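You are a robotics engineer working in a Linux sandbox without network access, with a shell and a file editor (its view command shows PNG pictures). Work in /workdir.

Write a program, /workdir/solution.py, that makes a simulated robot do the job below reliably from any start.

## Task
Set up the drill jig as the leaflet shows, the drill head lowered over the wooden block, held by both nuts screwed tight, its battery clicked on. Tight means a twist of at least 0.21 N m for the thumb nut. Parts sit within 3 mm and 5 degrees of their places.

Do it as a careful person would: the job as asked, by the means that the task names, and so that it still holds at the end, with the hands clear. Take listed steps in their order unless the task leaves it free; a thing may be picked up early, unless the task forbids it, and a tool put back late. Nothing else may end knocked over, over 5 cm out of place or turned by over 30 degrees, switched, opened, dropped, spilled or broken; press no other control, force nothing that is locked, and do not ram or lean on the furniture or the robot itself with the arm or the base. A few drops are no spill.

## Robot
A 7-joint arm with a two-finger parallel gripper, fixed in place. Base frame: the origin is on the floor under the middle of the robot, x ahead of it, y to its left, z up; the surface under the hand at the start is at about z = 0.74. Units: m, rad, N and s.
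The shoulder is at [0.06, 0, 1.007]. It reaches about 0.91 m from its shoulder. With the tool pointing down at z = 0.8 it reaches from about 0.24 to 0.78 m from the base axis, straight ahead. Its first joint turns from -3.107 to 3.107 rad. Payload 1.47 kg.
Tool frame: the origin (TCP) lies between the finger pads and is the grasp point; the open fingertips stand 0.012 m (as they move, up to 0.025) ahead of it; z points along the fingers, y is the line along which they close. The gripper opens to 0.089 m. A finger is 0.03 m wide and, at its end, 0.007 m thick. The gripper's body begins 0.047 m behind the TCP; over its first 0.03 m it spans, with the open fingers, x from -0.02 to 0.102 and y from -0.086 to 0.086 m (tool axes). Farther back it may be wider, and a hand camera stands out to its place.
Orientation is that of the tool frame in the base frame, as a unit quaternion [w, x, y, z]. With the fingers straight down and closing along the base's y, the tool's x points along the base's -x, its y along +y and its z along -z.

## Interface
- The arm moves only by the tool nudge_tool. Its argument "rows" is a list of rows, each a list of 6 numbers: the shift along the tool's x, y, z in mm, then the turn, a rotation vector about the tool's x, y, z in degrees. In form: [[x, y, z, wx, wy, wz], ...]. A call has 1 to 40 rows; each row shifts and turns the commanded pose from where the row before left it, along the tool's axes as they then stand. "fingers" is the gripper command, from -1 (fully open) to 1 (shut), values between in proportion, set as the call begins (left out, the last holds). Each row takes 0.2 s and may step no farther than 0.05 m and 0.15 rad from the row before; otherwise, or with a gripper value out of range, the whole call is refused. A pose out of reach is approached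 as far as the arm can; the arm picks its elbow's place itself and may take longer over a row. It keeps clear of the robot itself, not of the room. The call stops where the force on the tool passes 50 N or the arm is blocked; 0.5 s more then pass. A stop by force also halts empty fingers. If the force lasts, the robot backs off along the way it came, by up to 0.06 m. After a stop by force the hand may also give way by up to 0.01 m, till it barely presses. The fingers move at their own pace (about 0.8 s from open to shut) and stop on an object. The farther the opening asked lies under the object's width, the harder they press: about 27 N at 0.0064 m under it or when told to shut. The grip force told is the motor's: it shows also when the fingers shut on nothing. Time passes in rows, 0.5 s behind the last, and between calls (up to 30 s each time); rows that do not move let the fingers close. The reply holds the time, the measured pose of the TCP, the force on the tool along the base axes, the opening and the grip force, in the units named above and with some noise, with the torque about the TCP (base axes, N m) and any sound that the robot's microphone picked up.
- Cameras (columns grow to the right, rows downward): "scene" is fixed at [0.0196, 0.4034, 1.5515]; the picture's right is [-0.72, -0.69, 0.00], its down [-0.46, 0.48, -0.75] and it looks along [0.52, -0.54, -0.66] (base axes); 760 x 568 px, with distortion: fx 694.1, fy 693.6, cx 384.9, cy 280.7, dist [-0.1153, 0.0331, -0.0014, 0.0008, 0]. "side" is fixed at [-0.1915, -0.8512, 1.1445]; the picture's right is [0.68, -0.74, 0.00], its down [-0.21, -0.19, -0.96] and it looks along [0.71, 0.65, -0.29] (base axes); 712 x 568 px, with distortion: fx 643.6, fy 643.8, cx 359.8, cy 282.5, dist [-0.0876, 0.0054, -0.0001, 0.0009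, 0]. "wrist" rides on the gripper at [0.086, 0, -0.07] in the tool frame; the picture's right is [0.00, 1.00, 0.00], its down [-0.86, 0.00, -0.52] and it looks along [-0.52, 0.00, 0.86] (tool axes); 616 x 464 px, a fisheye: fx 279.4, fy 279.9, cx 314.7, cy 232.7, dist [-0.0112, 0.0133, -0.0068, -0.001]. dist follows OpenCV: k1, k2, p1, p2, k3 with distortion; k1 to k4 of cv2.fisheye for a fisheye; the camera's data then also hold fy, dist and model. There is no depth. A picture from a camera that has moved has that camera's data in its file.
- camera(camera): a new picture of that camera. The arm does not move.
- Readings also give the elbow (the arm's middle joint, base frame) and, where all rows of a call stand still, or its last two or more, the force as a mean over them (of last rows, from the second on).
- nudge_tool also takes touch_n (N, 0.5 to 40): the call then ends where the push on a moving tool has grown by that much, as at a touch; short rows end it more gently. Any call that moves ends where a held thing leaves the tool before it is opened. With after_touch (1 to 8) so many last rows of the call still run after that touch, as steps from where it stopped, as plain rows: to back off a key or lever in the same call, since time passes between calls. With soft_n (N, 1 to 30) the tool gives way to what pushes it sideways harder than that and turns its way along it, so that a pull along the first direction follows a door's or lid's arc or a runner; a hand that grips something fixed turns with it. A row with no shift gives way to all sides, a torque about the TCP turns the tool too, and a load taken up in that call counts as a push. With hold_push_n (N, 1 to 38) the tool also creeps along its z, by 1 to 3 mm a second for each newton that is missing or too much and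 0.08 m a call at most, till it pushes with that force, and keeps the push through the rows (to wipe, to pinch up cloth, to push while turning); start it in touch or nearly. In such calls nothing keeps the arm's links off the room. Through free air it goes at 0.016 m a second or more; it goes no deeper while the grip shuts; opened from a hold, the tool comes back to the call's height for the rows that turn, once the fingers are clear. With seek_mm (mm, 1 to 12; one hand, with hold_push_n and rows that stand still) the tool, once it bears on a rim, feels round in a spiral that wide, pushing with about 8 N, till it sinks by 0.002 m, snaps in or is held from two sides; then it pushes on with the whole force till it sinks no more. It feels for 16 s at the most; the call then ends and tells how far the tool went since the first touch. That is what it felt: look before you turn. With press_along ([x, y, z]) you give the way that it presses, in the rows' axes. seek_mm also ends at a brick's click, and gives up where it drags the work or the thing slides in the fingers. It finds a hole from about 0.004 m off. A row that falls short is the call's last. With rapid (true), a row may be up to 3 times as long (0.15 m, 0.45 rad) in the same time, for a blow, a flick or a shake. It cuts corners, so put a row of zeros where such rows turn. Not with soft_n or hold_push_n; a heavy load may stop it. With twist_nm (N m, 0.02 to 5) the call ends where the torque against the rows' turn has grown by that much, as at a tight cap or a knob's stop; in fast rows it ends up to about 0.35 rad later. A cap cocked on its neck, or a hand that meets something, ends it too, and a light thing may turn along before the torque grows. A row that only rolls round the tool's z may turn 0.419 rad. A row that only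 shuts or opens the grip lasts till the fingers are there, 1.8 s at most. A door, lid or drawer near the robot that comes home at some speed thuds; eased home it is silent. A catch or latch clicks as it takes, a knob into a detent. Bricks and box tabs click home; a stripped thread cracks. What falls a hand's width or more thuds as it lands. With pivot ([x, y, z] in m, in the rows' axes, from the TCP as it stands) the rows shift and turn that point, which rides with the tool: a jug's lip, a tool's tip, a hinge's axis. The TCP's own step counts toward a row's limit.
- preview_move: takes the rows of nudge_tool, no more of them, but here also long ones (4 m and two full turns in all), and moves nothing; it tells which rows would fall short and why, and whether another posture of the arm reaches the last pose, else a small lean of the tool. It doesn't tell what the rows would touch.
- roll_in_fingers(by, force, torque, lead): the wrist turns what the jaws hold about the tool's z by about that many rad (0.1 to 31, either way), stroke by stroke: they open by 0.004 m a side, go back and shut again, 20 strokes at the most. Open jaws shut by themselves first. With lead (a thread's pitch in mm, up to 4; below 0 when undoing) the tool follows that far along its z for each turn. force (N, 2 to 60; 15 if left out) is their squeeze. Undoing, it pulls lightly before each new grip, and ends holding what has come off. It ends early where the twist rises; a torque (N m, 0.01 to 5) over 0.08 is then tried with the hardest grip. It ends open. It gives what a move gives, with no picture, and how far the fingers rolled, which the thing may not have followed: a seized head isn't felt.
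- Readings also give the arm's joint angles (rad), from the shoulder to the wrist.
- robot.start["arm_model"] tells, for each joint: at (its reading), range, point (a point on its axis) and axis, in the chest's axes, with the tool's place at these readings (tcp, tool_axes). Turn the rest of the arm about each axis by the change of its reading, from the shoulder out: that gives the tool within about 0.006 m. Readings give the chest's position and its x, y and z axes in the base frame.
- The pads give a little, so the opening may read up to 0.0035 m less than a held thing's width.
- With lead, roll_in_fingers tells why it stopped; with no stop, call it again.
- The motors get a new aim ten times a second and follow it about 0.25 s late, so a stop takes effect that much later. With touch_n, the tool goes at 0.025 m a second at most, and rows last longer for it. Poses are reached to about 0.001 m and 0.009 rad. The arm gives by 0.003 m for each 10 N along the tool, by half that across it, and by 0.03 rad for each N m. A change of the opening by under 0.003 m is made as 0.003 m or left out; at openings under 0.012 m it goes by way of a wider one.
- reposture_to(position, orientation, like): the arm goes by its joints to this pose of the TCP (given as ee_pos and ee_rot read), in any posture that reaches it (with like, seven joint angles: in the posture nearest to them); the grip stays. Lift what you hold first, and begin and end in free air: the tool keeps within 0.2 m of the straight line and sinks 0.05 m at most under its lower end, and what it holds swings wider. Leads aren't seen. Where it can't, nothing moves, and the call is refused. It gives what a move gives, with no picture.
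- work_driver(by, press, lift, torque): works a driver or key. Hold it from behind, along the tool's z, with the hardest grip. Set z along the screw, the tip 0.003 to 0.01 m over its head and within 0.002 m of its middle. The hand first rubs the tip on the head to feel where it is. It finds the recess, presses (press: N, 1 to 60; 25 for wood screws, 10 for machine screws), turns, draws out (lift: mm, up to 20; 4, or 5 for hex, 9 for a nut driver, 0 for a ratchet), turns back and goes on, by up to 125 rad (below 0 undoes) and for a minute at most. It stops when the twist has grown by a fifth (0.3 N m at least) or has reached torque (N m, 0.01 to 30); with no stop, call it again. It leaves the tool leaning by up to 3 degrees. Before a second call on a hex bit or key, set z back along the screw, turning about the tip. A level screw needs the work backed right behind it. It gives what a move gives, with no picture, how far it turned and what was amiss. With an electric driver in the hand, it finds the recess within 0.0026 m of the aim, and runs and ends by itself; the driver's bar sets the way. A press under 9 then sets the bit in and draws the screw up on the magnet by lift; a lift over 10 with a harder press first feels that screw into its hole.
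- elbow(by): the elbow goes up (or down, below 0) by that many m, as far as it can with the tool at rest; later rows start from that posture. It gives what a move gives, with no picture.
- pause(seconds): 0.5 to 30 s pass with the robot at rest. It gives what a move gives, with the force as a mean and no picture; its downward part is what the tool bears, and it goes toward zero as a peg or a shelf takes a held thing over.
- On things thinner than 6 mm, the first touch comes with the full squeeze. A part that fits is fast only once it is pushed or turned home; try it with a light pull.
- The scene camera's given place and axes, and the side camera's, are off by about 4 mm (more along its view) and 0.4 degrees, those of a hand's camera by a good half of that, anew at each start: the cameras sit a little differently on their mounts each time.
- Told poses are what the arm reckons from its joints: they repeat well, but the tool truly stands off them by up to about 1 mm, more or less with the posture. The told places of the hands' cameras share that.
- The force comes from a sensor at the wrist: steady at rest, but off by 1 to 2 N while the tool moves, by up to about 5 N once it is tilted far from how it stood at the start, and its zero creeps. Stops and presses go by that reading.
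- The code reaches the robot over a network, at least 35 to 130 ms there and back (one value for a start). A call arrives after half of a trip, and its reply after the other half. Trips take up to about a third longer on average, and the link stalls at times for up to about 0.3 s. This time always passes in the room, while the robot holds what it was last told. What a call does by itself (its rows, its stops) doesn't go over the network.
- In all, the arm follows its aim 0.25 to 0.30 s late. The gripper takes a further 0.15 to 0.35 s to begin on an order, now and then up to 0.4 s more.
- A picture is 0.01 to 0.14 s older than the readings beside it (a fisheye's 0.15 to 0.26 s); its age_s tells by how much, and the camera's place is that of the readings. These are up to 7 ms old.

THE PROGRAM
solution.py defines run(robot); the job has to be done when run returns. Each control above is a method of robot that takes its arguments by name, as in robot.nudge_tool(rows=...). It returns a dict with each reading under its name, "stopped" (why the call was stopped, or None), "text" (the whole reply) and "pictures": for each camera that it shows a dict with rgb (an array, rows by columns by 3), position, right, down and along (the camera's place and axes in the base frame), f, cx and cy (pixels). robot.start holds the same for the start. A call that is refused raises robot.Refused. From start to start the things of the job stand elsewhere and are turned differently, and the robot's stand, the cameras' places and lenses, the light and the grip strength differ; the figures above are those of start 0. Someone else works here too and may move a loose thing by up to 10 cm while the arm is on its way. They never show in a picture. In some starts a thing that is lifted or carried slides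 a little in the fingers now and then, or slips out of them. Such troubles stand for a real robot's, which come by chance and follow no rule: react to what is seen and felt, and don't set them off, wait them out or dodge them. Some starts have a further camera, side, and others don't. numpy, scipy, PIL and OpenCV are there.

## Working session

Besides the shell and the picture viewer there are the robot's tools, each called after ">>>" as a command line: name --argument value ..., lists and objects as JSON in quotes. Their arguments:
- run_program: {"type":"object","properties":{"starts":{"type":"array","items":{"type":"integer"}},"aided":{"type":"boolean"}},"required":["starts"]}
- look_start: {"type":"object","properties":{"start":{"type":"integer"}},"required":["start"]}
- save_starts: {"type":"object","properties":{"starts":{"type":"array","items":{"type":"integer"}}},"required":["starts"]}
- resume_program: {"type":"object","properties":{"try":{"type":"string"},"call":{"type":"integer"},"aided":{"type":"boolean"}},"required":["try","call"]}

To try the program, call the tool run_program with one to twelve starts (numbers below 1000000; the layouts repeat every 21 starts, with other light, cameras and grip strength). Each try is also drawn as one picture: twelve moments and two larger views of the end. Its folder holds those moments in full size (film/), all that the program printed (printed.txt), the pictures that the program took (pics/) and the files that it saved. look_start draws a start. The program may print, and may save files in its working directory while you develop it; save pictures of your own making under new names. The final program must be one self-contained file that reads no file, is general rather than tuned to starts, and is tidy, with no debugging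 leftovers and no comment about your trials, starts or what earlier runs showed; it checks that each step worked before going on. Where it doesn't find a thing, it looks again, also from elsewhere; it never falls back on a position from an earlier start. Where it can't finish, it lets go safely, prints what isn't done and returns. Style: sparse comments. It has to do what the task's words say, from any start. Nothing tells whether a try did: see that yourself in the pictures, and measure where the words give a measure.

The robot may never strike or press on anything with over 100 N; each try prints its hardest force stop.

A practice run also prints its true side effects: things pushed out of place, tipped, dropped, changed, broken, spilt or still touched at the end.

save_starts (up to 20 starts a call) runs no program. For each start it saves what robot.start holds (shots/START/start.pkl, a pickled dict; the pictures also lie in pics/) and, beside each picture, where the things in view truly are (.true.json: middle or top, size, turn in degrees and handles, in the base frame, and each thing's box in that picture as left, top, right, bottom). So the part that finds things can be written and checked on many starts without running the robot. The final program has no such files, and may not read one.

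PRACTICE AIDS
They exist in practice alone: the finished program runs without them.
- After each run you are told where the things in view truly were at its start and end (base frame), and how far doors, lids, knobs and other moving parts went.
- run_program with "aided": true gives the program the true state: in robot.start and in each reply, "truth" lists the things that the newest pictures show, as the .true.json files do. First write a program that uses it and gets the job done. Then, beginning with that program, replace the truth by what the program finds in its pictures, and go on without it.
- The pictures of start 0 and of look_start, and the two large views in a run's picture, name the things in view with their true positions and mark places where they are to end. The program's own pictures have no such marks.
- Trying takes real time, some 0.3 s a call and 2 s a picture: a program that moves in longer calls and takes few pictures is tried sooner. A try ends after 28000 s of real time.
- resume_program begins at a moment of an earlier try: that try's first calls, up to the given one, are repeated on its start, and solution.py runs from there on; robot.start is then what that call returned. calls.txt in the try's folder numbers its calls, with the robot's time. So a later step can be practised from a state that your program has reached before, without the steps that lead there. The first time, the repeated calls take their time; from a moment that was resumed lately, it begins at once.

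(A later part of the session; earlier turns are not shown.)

>>> run_program --starts '[24,26,27,30,31,33,35,36,39,41]' --aided true

```text
start 24: the program ran to its end; ended at 1180 s after 549 calls; force stops 0; side effects: none; picture: runs/016_start24/film.png
truly, at the start (base frame, m): waste board middle [0.781, -0.02, 0.746], turned 67.0 degrees; wooden block middle [0.759, 0.236, 0.749], turned -111.0 degrees; stop pin middle [0.565, 0.038, 0.764], turned 63.0 degrees; depth sleeve middle [0.665, 0.23, 0.797], turned -90.0 degrees; thick washer middle [0.573, -0.331, 0.758], turned -87.0 degrees; stop pin middle [0.578, 0.243, 0.764], turned 29.0 degrees; depth sleeve middle [0.665, 0.17, 0.797], turned -90.0 degrees; thick washer middle [0.576, -0.387, 0.758], turned -95.0 degrees; small drill head middle [0.655, -0.433, 0.771], turned 68.0 degrees; thumb nut middle [0.459, -0.298, 0.748], turned 32.0 degrees; thumb nut middle [0.427, -0.449, 0.748], turned 44.0 degrees; battery pack middle [0.79, -0.305, 0.757], turned 112.0 degrees
truly, at the end (base frame, m): waste board middle [0.585, -0.15, 0.762], turned 90.0 degrees; wooden block middle [0.586, -0.15, 0.777], turned -90.0 degrees; stop pin middle [0.552, -0.115, 0.768], turned 129.0 degrees; depth sleeve middle [0.585, -0.229, 0.805], turned -134.0 degrees; thick washer middle [0.584, -0.072, 0.875], turned -118.0 degrees; stop pin middle [0.552, -0.185, 0.768], turned -61.0 degrees; depth sleeve middle [0.585, -0.072, 0.805], turned -119.0 degrees; thick washer middle [0.585, -0.229, 0.875], turned -113.0 degrees; small drill head middle [0.585, -0.151, 0.862], turned 90.0 degrees; thumb nut middle [0.585, -0.072, 0.886], turned 36.0 degrees; thumb nut middle [0.585, -0.228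, 0.886], turned 47.0 degrees; battery pack middle [0.585, -0.151, 0.946], turned 90.0 degrees
The drill jig is set up.

start 26: the program ran to its end; ended at 954 s after 397 calls; force stops 0; side effects: none; picture: runs/016_start26/film.png
truly, at the start (base frame, m): waste board middle [0.709, -0.05, 0.746], turned -80.0 degrees; wooden block middle [0.481, 0.078, 0.749], turned -156.0 degrees; stop pin middle [0.44, -0.068, 0.764], turned 122.0 degrees; depth sleeve middle [0.615, 0.08, 0.797], turned -90.0 degrees; thick washer middle [0.517, -0.485, 0.758], turned -82.0 degrees; stop pin middle [0.729, 0.045, 0.764], turned -162.0 degrees; depth sleeve middle [0.615, 0.02, 0.797], turned -90.0 degrees; thick washer middle [0.516, -0.581, 0.75], turned -97.0 degrees; small drill head middle [0.683, -0.371, 0.765], turned 179.0 degrees; thumb nut middle [0.454, -0.522, 0.748], turned 8.0 degrees; thumb nut middle [0.585, -0.642, 0.756], turned -132.0 degrees; battery pack middle [0.414, -0.646, 0.757], turned 76.0 degrees
truly, at the end (base frame, m): waste board middle [0.534, -0.3, 0.762], turned -90.0 degrees; wooden block middle [0.535, -0.301, 0.777], turned 90.0 degrees; stop pin middle [0.502, -0.266, 0.768], turned 164.0 degrees; depth sleeve middle [0.535, -0.378, 0.805], turned -143.0 degrees; thick washer middle [0.534, -0.222, 0.875], turned -72.0 degrees; stop pin middle [0.502, -0.336, 0.768], turned 154.0 degrees; depth sleeve middle [0.535, -0.223, 0.805], turned -120.0 degrees; thick washer middle [0.535, -0.378, 0.875], turned -7.0 degrees; small drill head middle [0.535, -0.301, 0.862], turned 90.0 degrees; thumb nut middle [0.535, -0.222, 0.886], turned 15.0 degrees; thumb nut middle [0.535, -0.378, 0.886], turned -132.0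 degrees; battery pack middle [0.535, -0.301, 0.946], turned 90.0 degrees
The drill jig is set up.

start 27: the program ran to its end; ended at 641 s after 371 calls; force stops 0; side effects: none; picture: runs/016_start27/film.png
truly, at the start (base frame, m): waste board middle [0.698, 0.209, 0.746], turned -122.0 degrees; wooden block middle [0.434, 0.258, 0.749], turned 9.0 degrees; stop pin middle [0.625, -0.125, 0.764], turned -143.0 degrees; depth sleeve middle [0.615, 0.28, 0.797], turned -90.0 degrees; thick washer middle [0.52, -0.285, 0.758], turned -90.0 degrees; stop pin middle [0.682, -0.074, 0.764], turned 90.0 degrees; depth sleeve middle [0.615, 0.22, 0.797], turned -90.0 degrees; thick washer middle [0.516, -0.38, 0.75], turned -111.0 degrees; small drill head middle [0.733, -0.324, 0.763], turned 157.0 degrees; thumb nut middle [0.512, -0.429, 0.756], turned -94.0 degrees; thumb nut middle [0.321, -0.311, 0.748], turned 45.0 degrees; battery pack middle [0.506, -0.582, 0.757], turned -46.0 degrees
truly, at the end (base frame, m): waste board middle [0.535, -0.101, 0.762], turned 90.0 degrees; wooden block middle [0.535, -0.1, 0.777], turned -90.0 degrees; stop pin middle [0.502, -0.065, 0.768], turned -100.0 degrees; depth sleeve middle [0.535, -0.178, 0.805], turned -124.0 degrees; thick washer middle [0.52, -0.285, 0.758], turned -90.0 degrees; stop pin middle [0.502, -0.135, 0.768], turned 64.0 degrees; depth sleeve middle [0.535, -0.022, 0.805], turned -119.0 degrees; thick washer middle [0.516, -0.38, 0.75], turned -111.0 degrees; small drill head middle [0.411, 0.23, 0.763], turned 120.0 degrees; thumb nut middle [0.512, -0.429, 0.756], turned -94.0 degrees; thumb nut middle [0.321, -0.311, 0.748], turned 45.0 degrees; battery pack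 middle [0.506, -0.582, 0.757], turned -46.0 degrees
Stopped: the head has moved.
Not done: head, washer, washer, nut, nut, battery.

start 30: the program ran to its end; ended at 1031 s after 455 calls; force stops 0; side effects: none; picture: runs/016_start30/film.png
truly, at the start (base frame, m): waste board middle [0.506, -0.006, 0.746], turned -50.0 degrees; wooden block middle [0.781, 0.089, 0.749], turned 105.0 degrees; stop pin middle [0.797, -0.119, 0.764], turned 8.0 degrees; depth sleeve middle [0.715, 0.18, 0.797], turned -90.0 degrees; thick washer middle [0.619, -0.376, 0.757], turned -84.0 degrees; stop pin middle [0.735, -0.063, 0.764], turned -123.0 degrees; depth sleeve middle [0.715, 0.12, 0.797], turned -90.0 degrees; thick washer middle [0.619, -0.455, 0.75], turned -105.0 degrees; small drill head middle [0.78, -0.449, 0.76], turned -89.0 degrees; thumb nut middle [0.486, -0.368, 0.748], turned 131.0 degrees; thumb nut middle [0.476, -0.512, 0.748], turned 125.0 degrees; battery pack middle [0.675, -0.599, 0.757], turned 103.0 degrees
truly, at the end (base frame, m): waste board middle [0.634, -0.2, 0.762], turned -90.0 degrees; wooden block middle [0.636, -0.201, 0.777], turned 90.0 degrees; stop pin middle [0.602, -0.235, 0.768], turned 4.0 degrees; depth sleeve middle [0.635, -0.278, 0.805], turned -134.0 degrees; thick washer middle [0.635, -0.122, 0.875], turned 70.0 degrees; stop pin middle [0.602, -0.165, 0.768], turned -79.0 degrees; depth sleeve middle [0.635, -0.122, 0.805], turned -106.0 degrees; thick washer middle [0.635, -0.278, 0.875], turned 17.0 degrees; small drill head middle [0.635, -0.2, 0.862], turned -90.0 degrees; thumb nut middle [0.635, -0.122, 0.886], turned 135.0 degrees; thumb nut middle [0.635, -0.278, 0.886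], turned 105.0 degrees; battery pack middle [0.635, -0.2, 0.946], turned -90.0 degrees
The drill jig is set up.

start 31: the program ran to its end; ended at 1096 s after 488 calls; force stops 0; side effects: none; picture: runs/016_start31/film.png
truly, at the start (base frame, m): waste board middle [0.733, 0.047, 0.746], turned 62.0 degrees; wooden block middle [0.759, 0.201, 0.749], turned -113.0 degrees; stop pin middle [0.578, 0.208, 0.764], turned -59.0 degrees; depth sleeve middle [0.665, 0.33, 0.797], turned -90.0 degrees; thick washer middle [0.563, -0.23, 0.757], turned -93.0 degrees; stop pin middle [0.612, 0.257, 0.764], turned 108.0 degrees; depth sleeve middle [0.665, 0.27, 0.797], turned -90.0 degrees; thick washer middle [0.564, -0.285, 0.758], turned -93.0 degrees; small drill head middle [0.757, -0.085, 0.764], turned 117.0 degrees; thumb nut middle [0.608, -0.333, 0.748], turned 117.0 degrees; thumb nut middle [0.739, -0.392, 0.748], turned -82.0 degrees; battery pack middle [0.716, -0.516, 0.757], turned -139.0 degrees
truly, at the end (base frame, m): waste board middle [0.585, -0.051, 0.762], turned -90.0 degrees; wooden block middle [0.585, -0.05, 0.777], turned -90.0 degrees; stop pin middle [0.552, -0.015, 0.768], turned -40.0 degrees; depth sleeve middle [0.585, -0.128, 0.805], turned -122.0 degrees; thick washer middle [0.585, 0.028, 0.875], turned 11.0 degrees; stop pin middle [0.552, -0.085, 0.768], turned 11.0 degrees; depth sleeve middle [0.585, 0.028, 0.805], turned -104.0 degrees; thick washer middle [0.585, -0.128, 0.875], turned -112.0 degrees; small drill head middle [0.586, -0.05, 0.862], turned 90.0 degrees; thumb nut middle [0.585, 0.028, 0.886], turned 91.0 degrees; thumb nut middle [0.585, -0.128, 0.886], turned -95.0 degrees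; battery pack middle [0.586, -0.05, 0.946], turned -90.0 degrees
The drill jig is set up.

start 33: the program ran to its end; ended at 1029 s after 438 calls; force stops 0; side effects: none; picture: runs/016_start33/film.png
truly, at the start (base frame, m): waste board middle [0.814, -0.155, 0.746], turned 54.0 degrees; wooden block middle [0.45, 0.234, 0.749], turned 40.0 degrees; stop pin middle [0.496, 0.015, 0.764], turned -98.0 degrees; depth sleeve middle [0.665, 0.23, 0.797], turned -90.0 degrees; thick washer middle [0.567, -0.333, 0.758], turned -92.0 degrees; stop pin middle [0.725, 0.145, 0.764], turned 129.0 degrees; depth sleeve middle [0.665, 0.17, 0.797], turned -90.0 degrees; thick washer middle [0.568, -0.418, 0.75], turned -96.0 degrees; small drill head middle [0.604, -0.41, 0.771], turned 159.0 degrees; thumb nut middle [0.397, -0.423, 0.748], turned -50.0 degrees; thumb nut middle [0.434, -0.504, 0.748], turned -12.0 degrees; battery pack middle [0.609, -0.561, 0.757], turned 80.0 degrees
truly, at the end (base frame, m): waste board middle [0.586, -0.15, 0.762], turned -90.0 degrees; wooden block middle [0.585, -0.151, 0.777], turned -90.0 degrees; stop pin middle [0.552, -0.115, 0.768], turned -68.0 degrees; depth sleeve middle [0.585, -0.228, 0.805], turned -135.0 degrees; thick washer middle [0.585, -0.073, 0.875], turned -113.0 degrees; stop pin middle [0.552, -0.186, 0.768], turned 44.0 degrees; depth sleeve middle [0.585, -0.072, 0.805], turned -120.0 degrees; thick washer middle [0.585, -0.229, 0.875], turned -69.0 degrees; small drill head middle [0.585, -0.151, 0.862], turned 90.0 degrees; thumb nut middle [0.585, -0.072, 0.886], turned -32.0 degrees; thumb nut middle [0.585, -0.228, 0.886], turned -8.0 degrees; battery pack middle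 [0.585, -0.151, 0.946], turned 90.0 degrees
The drill jig is set up.

start 35: the program ran to its end; ended at 1208 s after 549 calls; force stops 0; side effects: none; picture: runs/016_start35/film.png
truly, at the start (base frame, m): waste board middle [0.712, -0.183, 0.746], turned -85.0 degrees; wooden block middle [0.441, 0.241, 0.749], turned -98.0 degrees; stop pin middle [0.711, 0.098, 0.764], turned -16.0 degrees; depth sleeve middle [0.615, 0.18, 0.797], turned -90.0 degrees; thick washer middle [0.514, -0.383, 0.758], turned -98.0 degrees; stop pin middle [0.713, -0.08, 0.764], turned 50.0 degrees; depth sleeve middle [0.615, 0.12, 0.797], turned -90.0 degrees; thick washer middle [0.511, -0.431, 0.757], turned -103.0 degrees; small drill head middle [0.734, -0.415, 0.763], turned -26.0 degrees; thumb nut middle [0.432, -0.537, 0.748], turned 133.0 degrees; thumb nut middle [0.691, -0.558, 0.748], turned -102.0 degrees; battery pack middle [0.447, -0.62, 0.757], turned 49.0 degrees
truly, at the end (base frame, m): waste board middle [0.535, -0.201, 0.762], turned 90.0 degrees; wooden block middle [0.535, -0.2, 0.777], turned 90.0 degrees; stop pin middle [0.502, -0.166, 0.768], turned 15.0 degrees; depth sleeve middle [0.535, -0.279, 0.805], turned -134.0 degrees; thick washer middle [0.535, -0.122, 0.875], turned -123.0 degrees; stop pin middle [0.502, -0.236, 0.768], turned 24.0 degrees; depth sleeve middle [0.535, -0.123, 0.805], turned -120.0 degrees; thick washer middle [0.535, -0.278, 0.875], turned 154.0 degrees; small drill head middle [0.535, -0.201, 0.862], turned -90.0 degrees; thumb nut middle [0.535, -0.122, 0.886], turned -70.0 degrees; thumb nut middle [0.535, -0.278, 0.886], turned 47.0 degrees; battery pack middle [0.535, -0.201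, 0.946], turned 90.0 degrees
The drill jig is set up.

start 36: the program ran to its end; ended at 1144 s after 402 calls; force stops 0; side effects: none; picture: runs/016_start36/film.png
truly, at the start (base frame, m): waste board middle [0.72, -0.09, 0.746], turned 109.0 degrees; wooden block middle [0.709, 0.317, 0.749], turned -78.0 degrees; stop pin middle [0.73, 0.074, 0.764], turned 153.0 degrees; depth sleeve middle [0.665, 0.23, 0.797], turned -90.0 degrees; thick washer middle [0.569, -0.337, 0.758], turned -68.0 degrees; stop pin middle [0.6, 0.077, 0.764], turned -171.0 degrees; depth sleeve middle [0.665, 0.17, 0.797], turned -90.0 degrees; thick washer middle [0.559, -0.382, 0.756], turned -90.0 degrees; small drill head middle [0.724, -0.519, 0.763], turned -72.0 degrees; thumb nut middle [0.54, -0.449, 0.752], turned 163.0 degrees; thumb nut middle [0.591, -0.502, 0.756], turned -114.0 degrees; battery pack middle [0.775, -0.263, 0.757], turned -140.0 degrees
truly, at the end (base frame, m): waste board middle [0.584, -0.15, 0.762], turned 90.0 degrees; wooden block middle [0.585, -0.151, 0.777], turned -90.0 degrees; stop pin middle [0.552, -0.185, 0.768], turned 113.0 degrees; depth sleeve middle [0.585, -0.228, 0.805], turned -134.0 degrees; thick washer middle [0.401, -0.17, 0.742], turned -39.0 degrees; stop pin middle [0.552, -0.115, 0.768], turned -108.0 degrees; depth sleeve middle [0.585, -0.072, 0.805], turned -120.0 degrees; thick washer middle [0.559, -0.382, 0.756], turned -90.0 degrees; small drill head middle [0.724, -0.519, 0.763], turned -72.0 degrees; thumb nut middle [0.32, -0.33, 0.748], turned 135.0 degrees; thumb nut middle [0.391, -0.26, 0.748], turned -129.0 degrees; battery pack middle [0.775, -0.263, 0.757], turned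 -140.0 degrees
Stopped: there is no way to take hold of the head.
Not done: head, washer, washer, nut, nut, battery.

start 39: the program ran to its end; ended at 994 s after 411 calls; force stops 0; side effects: none; picture: runs/016_start39/film.png
truly, at the start (base frame, m): waste board middle [0.434, -0.072, 0.746], turned -140.0 degrees; wooden block middle [0.406, 0.103, 0.749], turned 99.0 degrees; stop pin middle [0.462, -0.159, 0.764], turned -109.0 degrees; depth sleeve middle [0.665, 0.13, 0.797], turned -90.0 degrees; thick washer middle [0.57, -0.435, 0.758], turned -90.0 degrees; stop pin middle [0.711, -0.211, 0.764], turned 119.0 degrees; depth sleeve middle [0.665, 0.07, 0.797], turned -90.0 degrees; thick washer middle [0.57, -0.485, 0.758], turned -90.0 degrees; small drill head middle [0.66, -0.505, 0.827], turned -90.0 degrees; thumb nut middle [0.433, -0.508, 0.748], turned 66.0 degrees; thumb nut middle [0.468, -0.586, 0.748], turned 25.0 degrees; battery pack middle [0.766, -0.498, 0.757], turned -47.0 degrees
truly, at the end (base frame, m): waste board middle [0.585, -0.251, 0.762], turned 90.0 degrees; wooden block middle [0.585, -0.25, 0.777], turned -90.0 degrees; stop pin middle [0.552, -0.215, 0.768], turned -55.0 degrees; depth sleeve middle [0.585, -0.329, 0.805], turned -136.0 degrees; thick washer middle [0.585, -0.172, 0.875], turned -106.0 degrees; stop pin middle [0.552, -0.285, 0.768], turned 104.0 degrees; depth sleeve middle [0.585, -0.172, 0.805], turned -122.0 degrees; thick washer middle [0.585, -0.328, 0.875], turned -108.0 degrees; small drill head middle [0.585, -0.25, 0.862], turned -90.0 degrees; thumb nut middle [0.585, -0.172, 0.886], turned 69.0 degrees; thumb nut middle [0.585, -0.328, 0.886], turned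 29.0 degrees; battery pack middle [0.585, -0.25, 0.946], turned -90.0 degrees
The drill jig is set up.

start 41: the program ran to its end; ended at 985 s after 397 calls; force stops 0; side effects: none; picture: runs/016_start41/film.png
truly, at the start (base frame, m): waste board middle [0.568, 0.124, 0.746], turned -142.0 degrees; wooden block middle [0.434, 0.102, 0.749], turned 87.0 degrees; stop pin middle [0.743, -0.183, 0.764], turned -171.0 degrees; depth sleeve middle [0.715, 0.23, 0.797], turned -90.0 degrees; thick washer middle [0.618, -0.333, 0.758], turned -64.0 degrees; stop pin middle [0.74, 0.109, 0.764], turned -77.0 degrees; depth sleeve middle [0.715, 0.17, 0.797], turned -90.0 degrees; thick washer middle [0.62, -0.385, 0.759], turned -90.0 degrees; small drill head middle [0.626, -0.457, 0.771], turned -99.0 degrees; thumb nut middle [0.557, -0.459, 0.749], turned 52.0 degrees; thumb nut middle [0.569, -0.57, 0.748], turned 65.0 degrees; battery pack middle [0.47, -0.251, 0.757], turned -100.0 degrees
truly, at the end (base frame, m): waste board middle [0.635, -0.151, 0.762], turned 90.0 degrees; wooden block middle [0.635, -0.151, 0.777], turned -90.0 degrees; stop pin middle [0.602, -0.185, 0.768], turned -178.0 degrees; depth sleeve middle [0.635, -0.229, 0.805], turned -134.0 degrees; thick washer middle [0.635, -0.072, 0.875], turned -75.0 degrees; stop pin middle [0.602, -0.115, 0.768], turned -21.0 degrees; depth sleeve middle [0.635, -0.072, 0.805], turned -106.0 degrees; thick washer middle [0.635, -0.228, 0.875], turned -113.0 degrees; small drill head middle [0.635, -0.15, 0.862], turned 90.0 degrees; thumb nut middle [0.635, -0.072, 0.886], turned 55.0 degrees; thumb nut middle [0.635, -0.228, 0.886], turned 67.0 degrees; battery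 pack middle [0.635, -0.15, 0.946], turned -90.0 degrees
The drill jig is set up.
```

```bash
cd /workdir && ls && wc -l src/*.py tmp/tail.py && ls runs | tail -15 && for d in runs/016_*; do echo "== $d"; grep -E "TROUBLE|REFUSED|GONE|search|SEEK|SLID|QUARTER|left the|SOUND|cpu" $d/log.txt | cut -c1-200; done
```

```text
__pycache__
build.sh
pics
runs
shots
solution.py
src
start0
tmp
  157 src/a_base.py
  205 src/b_shapes.py
  187 src/c_view.py
  252 src/d_find.py
  431 src/e_arm.py
   46 src/f_seats.py
  162 src/g_place.py
  306 src/h_job.py
   53 tmp/tail.py
 1799 total
014_start25
014_start28
014_start36
014_start38
015_start25
016_start24
016_start26
016_start27
016_start30
016_start31
016_start33
016_start35
016_start36
016_start39
016_start41
== runs/016_start24
101/24/182s   SLID board [-0.14  0.56 -1.74 -0.47 -0.44 -0.3 ] prior err [-0.7 -0.9  1.4] err [-0.9 -0.3 -0.3]
184/39/309s   SLID sleeve [ 0.17 -0.14 -2.64 -0.02 -0.29 -0.  ] prior err [-0.9  0.1  2.6] err [-0.8 -0.1  0. ]
215/45/372s GONE washer [ 575.14 -386.26  758.19] [ 9.1 -1.3  0.2]
215/45/372s search washer [(array([ 565.93, -385.24,  758.51]), 1.36, array([-0.1, -0.2,  0.5]))]
239/49/410s GONE head [443.11 181.56 762.99] [-43.9 -80.4  -0. ]
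239/49/410s search head []
239/49/410s TROUBLE the head has moved
248/52/424s search head [(array([487.2 , 262.55, 759.86]), 1.42, array([ 0.2,  0.5, -3.1]))]
271/56/482s   SEEK  [-0.97 -0.69 -1.04  0.24 -0.43  0.6 ]
426/82/1020s STOP reposture_to the held thing left the tool; the commanded pose is now the measured one
426/82/1020s TROUBLE the held thing left the tool
437/85/1031s search battery [(array([ 788.85, -294.76,  757.31]), 1.21, array([-0.1,  0.2,  0.3]))]
454/89/1054s   SLID battery [-0.53 -0.03  0.97  0.   10.7  -0.08] prior err [-0.6 -0.  -0.8] err [-1.1 -0.1  0.2]
454/89/1054s TROUBLE the battery sits too badly in the fingers
477/92/1089s STOP reposture_to the held thing left the tool; the commanded pose is now the measured one
477/92/1089s SOUND heard thud
477/92/1089s TROUBLE the held thing left the tool
489/95/1101s search battery [(array([ 407.26, -185.14,  764.15]), 1.73, array([ 0.3, -0.1,  7.1]))]
508/99/1124s   SLID battery [ 0.5  -0.1   4.96  0.03  9.97  0.02] prior err [ 0.1 -0.4  0.2] err [ 0.6 -0.5  5.2]
508/99/1124s TROUBLE the battery sits too badly in the fingers
538/103/1166s SOUND heard snap
549/104/1180s cpu 191.93
== runs/016_start26
183/39/298s   SLID sleeve [-1.43  0.97 -0.17  1.61  1.78 -0.02] prior err [1.9 0.5 0.4] err [0.5 1.5 0.3]
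220/44/378s   SEEK  [ 0.92 -0.27 -0.7   0.2  -0.58  0.29]
339/65/702s   SLID nut [-0.13 -0.35 -3.24  0.03  0.12 -0.  ] prior err [-0.1  2.1 -0.5] err [-0.2  1.8 -3.8]
388/73/941s SOUND heard snap
397/74/954s cpu 144.34
== runs/016_start27
185/39/305s   SLID sleeve [ 1.39 -0.15  0.02 -0.2  -2.16  0.01] prior err [-2.  -0.3  0.5] err [-0.6 -0.4  0.5]
191/39/337s   SEEK  [ 0.09 -0.29 -0.87 -0.38 -1.05 -0.61]
226/46/390s GONE head [411.   230.15 762.98] [ 0.   0.1 -0. ]
226/46/390s search head []
226/46/390s TROUBLE the head has moved
235/49/405s search head [(array([410.81, 229.98, 762.78]), 1.39, array([-0.2, -0. , -0.2]))]
244/52/422s GONE head [411.01 230.14 762.99] [ 0.   0.1 -0. ]
244/52/422s search head []
244/52/422s TROUBLE the head has moved
253/55/437s search head [(array([410.82, 229.98, 762.59]), 1.4, array([-0.2, -0. , -0.4]))]
262/58/452s GONE head [411.03 229.93 762.99] [ 0.  -0.1 -0. ]
262/58/452s search head []
262/58/452s TROUBLE the head has moved
271/61/467s search head [(array([410.83, 230.18, 762.39]), 1.39, array([-0.2,  0.2, -0.6]))]
280/64/482s GONE head [410.93 229.84 763.  ] [-0.1 -0.2 -0. ]
280/64/482s search head []
280/64/482s TROUBLE the head has moved
289/67/496s search head [(array([410.68, 230.08, 762.87]), 1.37, array([-0.3,  0.1, -0.1]))]
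298/70/514s GONE head [410.79 229.82 763.  ] [-0.2 -0.2 -0. ]
298/70/514s search head []
298/70/514s TROUBLE the head has moved
307/73/528s search head [(array([410.83, 230.04, 762.77]), 1.39, array([-0.2,  0. , -0.2]))]
316/76/545s GONE head [410.98 230.06 762.98] [-0.   0.1 -0. ]
316/76/545s search head []
316/76/545s TROUBLE the head has moved
325/79/560s search head [(array([410.88, 230.02, 762.68]), 1.39, array([-0.1,  0. , -0.3]))]
334/82/576s GONE head [410.96 229.82 763.  ] [-0.  -0.2  0. ]
334/82/576s search head []
334/82/576s TROUBLE the head has moved
343/85/590s search head [(array([410.9 , 229.95, 762.88]), 1.38, array([-0.1, -0. , -0.1]))]
352/88/604s GONE head [411.03 230.05 762.99] [ 0.  0. -0.]
352/88/604s search head []
352/88/604s TROUBLE the head has moved
361/91/618s search head [(array([410.85, 229.96, 762.59]), 1.39, array([-0.2, -0. , -0.4]))]
370/94/634s GONE head [410.96 229.86 762.99] [-0.  -0.1 -0. ]
370/94/634s search head []
370/94/634s TROUBLE the head has moved
371/94/641s cpu 208.06
== runs/016_start30
100/23/176s GONE board [505.91  -6.34 746.02] [59.9  0.7  0. ]
100/23/176s search board [(array([445.75,  -6.6 , 745.21]), 1.68, array([-0.3,  0.4, -0.8]))]
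100/23/176s TROUBLE the board has moved
277/54/448s REFUSED reposture_to it found no way there; nothing moved
411/76/963s REFUSED reposture_to it found no way there; nothing moved
424/78/986s GONE battery [ 389.66 -261.08  757.14] [7.7 7.9 0.1]
424/78/986s search battery [(array([ 381.74, -268.58,  757.18]), 1.42, array([-0.3,  0.4,  0.2]))]
446/82/1018s SOUND heard snap
455/83/1031s cpu 165.59
== runs/016_start31
201/41/344s STOP nudge_tool stopped in row 1: the held thing left the tool; the commanded pose is now the measured one
201/41/344s TROUBLE stopped in row 1: the held thing left the tool
212/44/356s search sleeve [(array([665.33, 330.26, 796.46]), 1.71, array([-0.7,  0.3, -0.5]))]
273/55/455s REFUSED reposture_to it found no way there; nothing moved
275/55/458s REFUSED reposture_to it found no way there; nothing moved
277/55/460s REFUSED reposture_to it found no way there; nothing moved
281/56/464s   SLID head [ 3.82  0.05 -1.76  0.27 -3.03  0.31] prior err [-5.   0.5  1. ] err [-1.1  0.5 -0.8]
453/85/1044s GONE battery [ 389.36 -259.9   756.72] [-66.6  28.1  -0.3]
453/85/1044s search battery [(array([ 456.03, -286.9 ,  757.4 ]), 1.36, array([0. , 1.1, 0.4]))]
453/85/1044s TROUBLE the battery has moved
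477/89/1081s SOUND heard snap
488/90/1096s cpu 167.9
== runs/016_start33
125/27/226s   SLID board [-0.51  1.57 -2.14  1.79 -0.27 -0.08] prior err [-0.3 -1.5  2.2] err [-0.8  0.1  0.1]
396/74/962s   SLID battery [-1.1   0.01 -0.27  0.04 11.86  0.18] prior err [-0.8  0.   1.1] err [-1.9  0.   0.8]
396/74/962s TROUBLE the battery sits too badly in the fingers
427/78/1014s SOUND heard snap
438/79/1029s cpu 153.42
== runs/016_start35
55/14/134s   SEEK  [-1.93 -0.33 -1.2  -0.13 -0.98  0.32]
105/23/206s TROUBLE the board sits too badly in the fingers
157/31/282s STOP reposture_to the held thing left the tool; the commanded pose is now the measured one
157/31/282s TROUBLE the held thing left the tool
168/34/295s search block [(array([469.67, 257.1 , 750.28]), 1.53, array([-0.3,  0.1,  1.3]))]
342/65/588s TROUBLE stopped in row 5: the held thing left the tool
354/68/602s search washer [(array([ 510.17, -430.82,  756.4 ]), 1.5, array([1.2, 1.2, 0.4]))]
378/72/641s   SEEK stopped in row 4: it sank and bears again, or is held from t [-1.01 -0.72 -2.76 -0.36 -0.47  0.78]
400/76/670s STOP reposture_to the held thing left the tool; the commanded pose is now the measured one
400/76/670s SOUND heard thud
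400/76/670s TROUBLE the held thing left the tool
413/79/685s search nut [(array([ 662.01, -152.38,  747.66]), 1.6, array([ 0. ,  1.6, -0.3]))]
473/88/932s REFUSED reposture_to it found no way there; nothing moved
538/98/1192s SOUND heard snap
549/99/1208s cpu 171.62
== runs/016_start36
127/28/227s TROUBLE the block sits too badly in the fingers
323/64/660s TROUBLE there is no way to take hold of the head
336/68/735s TROUBLE there is no way to take hold of the head
349/72/808s TROUBLE there is no way to take hold of the head
362/76/884s TROUBLE there is no way to take hold of the head
375/80/958s TROUBLE there is no way to take hold of the head
388/84/1034s TROUBLE there is no way to take hold of the head
401/88/1110s TROUBLE there is no way to take hold of the head
402/88/1144s cpu 863.94
== runs/016_start39
400/74/978s SOUND heard snap
411/75/994s cpu 232.23
== runs/016_start41
192/39/328s   SLID sleeve [-1.4   0.49 -3.03  0.09 -0.31  0.  ] prior err [ 0.4 -0.1 -0.2] err [-1.   0.4 -3.2]
198/39/346s   SEEK stopped in row 4: it sank and bears again, or is held from t [-1.54 -0.05 -3.42 -0.73 -1.82 -0.03]
241/48/415s GONE nut [ 556.53 -459.83  742.79] [ 1.5 -1.8 -5.2]
241/48/415s search nut [(array([ 554.71, -457.63,  747.13]), 1.62, array([-0.3,  0.4, -0.9]))]
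386/71/970s SOUND heard snap
397/72/985s cpu 145.82
```

```bash
cd /workdir && cat src/h_job.py
```

```text
# ---------------------------------------------------------------- the job

TIGHT, THREAD_PITCH, NUT_TRAVEL = 0.33, 1.25, 7.5 * MM


class Job(Workplace):
    def __init__(self, robot):
        super().__init__(robot)
        self.seats = leaflet_steps()
        self.home, self.failed_grasps = self.arm.T, []

    def planner(self, thing):
        return Planner(self.chain, thing, self.besides(thing), self.failed_grasps)

    def free_goals(self, thing, lifted=0.0):
        """Sets of poses in which the part would lie handy on free bench, the best spot first."""
        spots, clearance = self.bare
        for other in self.besides(thing):
            clearance = np.minimum(clearance, other.distance(spots, 0.3) - 0.3 * other.shape.high[2])
        reach = norm(spots[:, :2] - self.chain.shoulder[:2])
        worth = np.minimum(clearance, thing.shape.radius + 0.06) - np.abs(reach - 0.42) / 3 - norm(spots - thing.p) / 12
        rests = [ON_SIDE, ON_SIDE.T] if thing.kind == "head" else [UP]
        for _ in range(3):
            spot = spots[np.argmax(worth)]
            worth = np.where(norm(spots - spot) < 0.08, -1, worth)
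            yield np.array([pose(spot + (height_of_middle(thing.kind, R) + lifted) * Z, turn(Z, yaw) @ R)
                            for R in rests for yaw in range(0, 360, 15)])

    def plan_handier(self, thing):
        """A transfer to a place and pose from which the part is easier to take."""
        planner, goals = self.planner(thing), list(self.free_goals(thing))
        return planner.carry("fetch", goals, 0.06) or (
            planner.slide() if thing.kind == "head" else planner.carry("nip", goals, 0.06))

    def plan(self, thing, seat):
        """What to move next and how: the part to its seat or to a handier place, or else a neighbour out of its way."""
        way = self.planner(thing).carry("fit", seat.goals(self.jig), seat.entry + 0.02, seat.allows)
        if way:
            return thing, way
        apart = {other: other.distance(apply(thing.T, thing.shape.skin), 0.2).min() for other in self.loose()}
        for other in sorted(apart, key=lambda other: (other is not thing, apart[other]))[:3]:
            way = apart[other] < 0.15 and (other is thing or self.inspect(other)) and self.plan_handier(other)
            if way:
                return other, way
        raise Trouble(f"there is no way to take hold of the {thing.kind}")

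    def holding(self):
        return self.held and self.arm.width > self.way.width - 5 * MM

    def pick(self, thing, way):
        arm = self.arm
        self.travel(shifted(thing.T @ way.approach, 0.03 * Z), way.q)
        view = arm.look()
        self.recheck([view], thing.p)
        was = thing.T
        met = align(thing, [view], self.besides(thing), stiffness((2, 2, 0.2), (0.2, 0.2, 3)))
        log("pick", thing.kind, way.purpose, "lean %.0f pitch %.0f askew %.0f" % (angle((was @ way.approach)[:3, 2], -Z), angle(way.hold[:3, 2], -Z), gap(way.hold, way.approach)[1]), met, twist(was, thing.T) * SC, "err", err(thing))
        if thing not in self.things or gap(was, thing.T)[0] > 3 * MM:
            raise Trouble(f"the {thing.kind} has moved")
        T = thing.T @ way.approach
        self.failed_grasps.append(T)
        arm.set_opening(way.opening)
        high, low = shifted(T, (arm.aim[2, 3] - T[2, 3] - 5 * MM) * Z), shifted(T, 4 * MM * Z)
        arm.follow([high] + line(high, low, 0.025) + line(low, T, 0.008), touch_n=5)
        if gap(arm.T, T)[0] > 2.5 * MM:
            raise Trouble(f"the fingers met something on their way to the {thing.kind}")
        arm.set_opening(0)
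        log("  width", arm.width / MM, arm.reply["ft_force"], twist(T, arm.T) * SC)
        if not way.width - 4 * MM < arm.width < (way.width + 4 * MM if way.purpose == "fit" else way.opening - 3 * MM):
            arm.set_opening(way.opening)
            raise Trouble(f"the fingers missed the {thing.kind}")
        self.failed_grasps.pop()
        self.things.remove(thing)
        self.held, self.way = thing, way
        way.hold = way.hold @ pose((inv(T) @ arm.T)[:3, 3] * [1, 0, 1])
        # The battery is nearly square, and the fingers tell its sides apart better than the camera.
        if thing.kind == "battery" and way.purpose == "fit" and (arm.width > 41 * MM) != (way.width > 41 * MM):
            log("  QUARTER")
            way.hold, way.width = pose(R=turn(Z, 90)) @ way.hold, arm.width

    def check_hold(self):
        """Looks whether the part has slid in the fingers, and corrects the hold; tells whether it has."""
        arm, thing, way = self.arm, self.held, self.way
        view = arm.look()
        if not self.holding():
            raise Trouble(f"the {thing.kind} slipped out of the fingers")
        thing.T = arm.T @ inv(way.hold)
        seen = fit_in_hand(thing, view, self.things)
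        log_held(self, thing)
        if seen is None:
            return False
        log("  SLID", thing.kind, twist(thing.T, seen) * SC, "prior err", err(thing), "err", err(Thing(thing.kind, seen)))
        thing.T, way.hold = seen, inv(seen) @ arm.T
        return True

    def descend(self, target, slow_at):
        """Lowers the hand toward the pose until it gets there or touches; gives the height that is left."""
        arm = self.arm
        height, poses = arm.aim[2, 3] - target[2, 3], []
        while height > 0:
            height -= (1.6 if np.abs(height - np.array(slow_at)).min() < 6 * MM else 5) * MM
            poses.append(shifted(target, max(height, 0) * Z))
        arm.follow(poses, touch_n=3.5)
        log("  down", arm.touched, twist(target, arm.T) * SC, arm.reply["ft_force"])
        return arm.T[2, 3] - target[2, 3]

    def insert(self, seat):
        """Lowers the held part into its seat, feeling its way where it catches; tells whether it got there."""
        arm, way = self.arm, self.way
        target = middle = way.goal @ way.hold
        entry = seat.entry_over(self.jig, way.goal)
        taps, caught, seeks = [], np.inf, 2
        while True:
            height = self.descend(target, (0, entry, entry - 0.026))
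            if height < seat.slack:
                return True
            if caught - height > 3 * MM:
                caught, middle, taps = height, target, list(seat.taps)
            if taps:
                target = shifted(middle, self.jig.T[:3, :2] @ taps.pop(0) * MM)
                arm.follow([shifted(arm.aim, 3 * MM * Z), shifted(target, (height + 3 * MM) * Z)])
                continue
            if not seeks:
                return False
            seeks -= 1
            arm.seek()
            log("  SEEK", arm.stopped[:60], twist(target, arm.T) * SC)
            target = shifted(target, (arm.T[:3, 3] - target[:3, 3]) * [1, 1, 0])

    def aim_at(self, goal_sets, lift):
        if not any(self.planner(self.held).place(self.way, goals, lift) for goals in goal_sets):
            raise Trouble(f"the {self.held.kind} sits too badly in the fingers")

    def hover(self, seat):
        """Carries the part to just over where it meets the jig, aiming anew if it has slid."""
        way, lift = self.way, seat.entry + 0.02
        self.aim_at(seat.goals(self.jig), lift)
        for _ in range(4):
            goal = way.goal
            self.travel(shifted(goal @ way.hold, (seat.entry_over(self.jig, goal) + 0.015) * Z), way.goal_q)
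            if self.check_hold():
                self.aim_at([goal[None], *seat.goals(self.jig)], lift)
            if np.allclose(goal, way.goal):
                self.arm.move(shifted(goal @ way.hold, (seat.entry_over(self.jig, goal) + 0.015) * Z), 0.08)
                return
        raise Trouble(f"the {seat.kind} keeps sliding in the fingers")

    def let_go(self):
        self.held.T = self.arm.T @ inv(self.way.hold)
        self.held.T = resting(self.held)
        self.things.append(self.held)
        self.held = None
        self.arm.set_opening(self.way.release)
        self.rise()

    def set_down(self):
        way = self.way
        self.travel(shifted(way.goal @ way.hold, 0.03 * Z), way.goal_q)
        self.descend(shifted(way.goal @ way.hold, -0.02 * Z), (0.02,))
        self.let_go()

    def put_in(self, seat):
        for _ in range(3):
            self.hover(seat)
            hanging = self.arm.rest()
            if self.insert(seat) and (seat.kind != "battery" or self.click(hanging)):
                self.let_go()
                return
        raise Trouble(f"the {seat.kind} would not go in")

    def click(self, hanging):
        """Pushes the battery home; tells whether it then withstands a light pull."""
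        arm = self.arm
        start = arm.aim
        for force in (26, 32):
            if not arm.feel(-0.03, force):
                arm.move(start, 0.03)
            log("  press", arm.touched, twist(self.way.goal @ self.way.hold, arm.T) * SC, arm.reply["ft_force"])
            home = arm.T
            for by in np.arange(1, 9) * MM:
                arm.move(shifted(home, by * Z))
                pull, risen = hanging - arm.rest(), arm.T[2, 3] - home[2, 3]
                log("  pull", by / MM, risen / MM, hanging, pull)
                if pull > 2 or risen > 2 * MM:
                    break
            arm.move(home)
            if pull > 2:
                return True
        return False

    def carry_out(self, thing, way, seat):
        arm = self.arm
        self.pick(thing, way)
        if way.purpose == "slide":
            arm.move(way.goal @ way.hold, 0.025, touch_n=15)
            self.let_go()
        elif arm.feel(0.02, 18, 0.025):
            self.let_go()
            raise Trouble(f"the {thing.kind} is stuck")
        elif way.purpose == "fit":
            self.put_in(seat)
        else:
            self.set_down()

    def is_seated(self, thing, seat, height=0.0):
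        """Looks whether the part sits this high over its seat; if it does not, it is left where it is seen."""
        T, others = shifted(self.jig.T @ seat.T, height * Z), self.besides(thing)
        for second_look in (False, True):
            views = self.look_round(T[:3, 3], T[2, 3] - BENCH + 0.17, 0.1, (0, 180)) if second_look else [self.arm.look()]
            fits = []
            for by in np.arange(-height, min(seat.entry, 0.04) + 4 * MM, 3.75 * MM):
                seen = Thing(thing.kind, shifted(T, by * Z))
                score = align(seen, views, others, stiffness((0.7, 0.7, 2), 2), (2, 1.5, 1, 0.7))
                fits.append((score + colour_match(seen, views, others) + 0.12 * (gap(seen.T, T)[0] < 2.5 * MM), seen.T))
            score, thing.T = max(fits, key=lambda fit: fit[0])
            log("  seated", score, twist(T, thing.T) * SC, "-true", err(Thing(thing.kind, T)), np.array([f[0] for f in fits]))
            if score > 0.8 and gap(thing.T, T)[0] < 2.5 * MM:
                thing.T = T
                return True
        return False

    def screw(self, seat):
        """Runs the nut down its thread until it is tight."""
        arm, left = self.arm, NUT_TRAVEL
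        low = (self.jig.T @ seat.T)[:3, 3] + (fingertip(0.03) - 2 * MM) * Z
        for _ in range(3):
            arm.set_opening(0.04)
            self.travel(pose(low + left * Z, self.jig.T[:3, :3] @ DOWN))
            for _ in range(4):
                arm.move(pose(low + left * Z, swing(arm.aim[:3, 2], -Z) @ arm.aim[:3, :3]), 0.025, touch_n=6)
                rolled = arm.roll(25, torque=TIGHT, lead=THREAD_PITCH)
                left = max(left - rolled / (2 * np.pi) * THREAD_PITCH * MM, 0)
                log("  roll", rolled, (arm.T[:3, 3] - low) / MM, arm.reply["torque"])
                if arm.stopped:
                    break
            tight = "rose to the torque" in arm.stopped
            self.rise()
            if self.is_seated(seat.thing, seat) and tight:
                return
            left = np.clip(seat.thing.p[2] - (self.jig.T @ seat.T)[2, 3], 0, NUT_TRAVEL)
        raise Trouble("a nut would not screw tight")

    def free_hand(self):
        """After a mishap: sets down what is still held, and forgets what has dropped; gives the spot where it did."""
        arm, spot = self.arm, None
        if self.held:
            arm.rest()
            if self.holding():
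                self.rise()
                self.aim_at([*self.free_goals(self.held), *self.free_goals(self.held, 0.015)], 0.04)
                self.set_down()
            else:
                self.held, spot = None, arm.T[:3, 3]
        self.rise()
        arm.set_opening(OPEN)
        return spot

    def fit(self, seat):
        spot, why = None, f"the {seat.kind} would not stay in its place"
        for _ in range(10):
            try:
                dropped = self.free_hand()
                if dropped is not None or not self.loose([seat.kind]):
                    self.seek_lost(seat.kind, spot if dropped is None else dropped)
                if not self.loose([seat.kind]):
                    raise Trouble(f"no {seat.kind} is to be seen")
                thing = min(self.loose([seat.kind]), key=lambda t: norm(t.p - self.chain.shoulder))
                spot = thing.p
                if not self.inspect(thing):
                    continue
                thing, way = self.plan(thing, seat)
                self.carry_out(thing, way, seat)
                spot = thing.p
                if way.purpose == "fit" and self.is_seated(thing, seat, NUT_TRAVEL * (seat.kind == "nut")):
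                    thing.fitted, seat.thing = True, thing
                    return
            except Trouble as trouble:
                log("TROUBLE", trouble)
                snapshot(self)
                why = trouble
        raise Trouble(why)

    def work(self):
        self.survey()
        for seat in self.seats:
            self.fit(seat)
            if seat.kind == "nut":
                self.screw(seat)
            seat.done = True

    def withdraw(self):
        self.free_hand()
        self.travel(self.home)


def run(robot):
    job = Job(robot)
    for stage in (job.work, job.withdraw):
        try:
            stage()
        except Trouble as trouble:
            print(f"Stopped: {trouble}.")
    undone = [seat.kind for seat in job.seats if not seat.done]
    print("Not done: " + ", ".join(undone) + "." if undone else "The drill jig is set up.")
```

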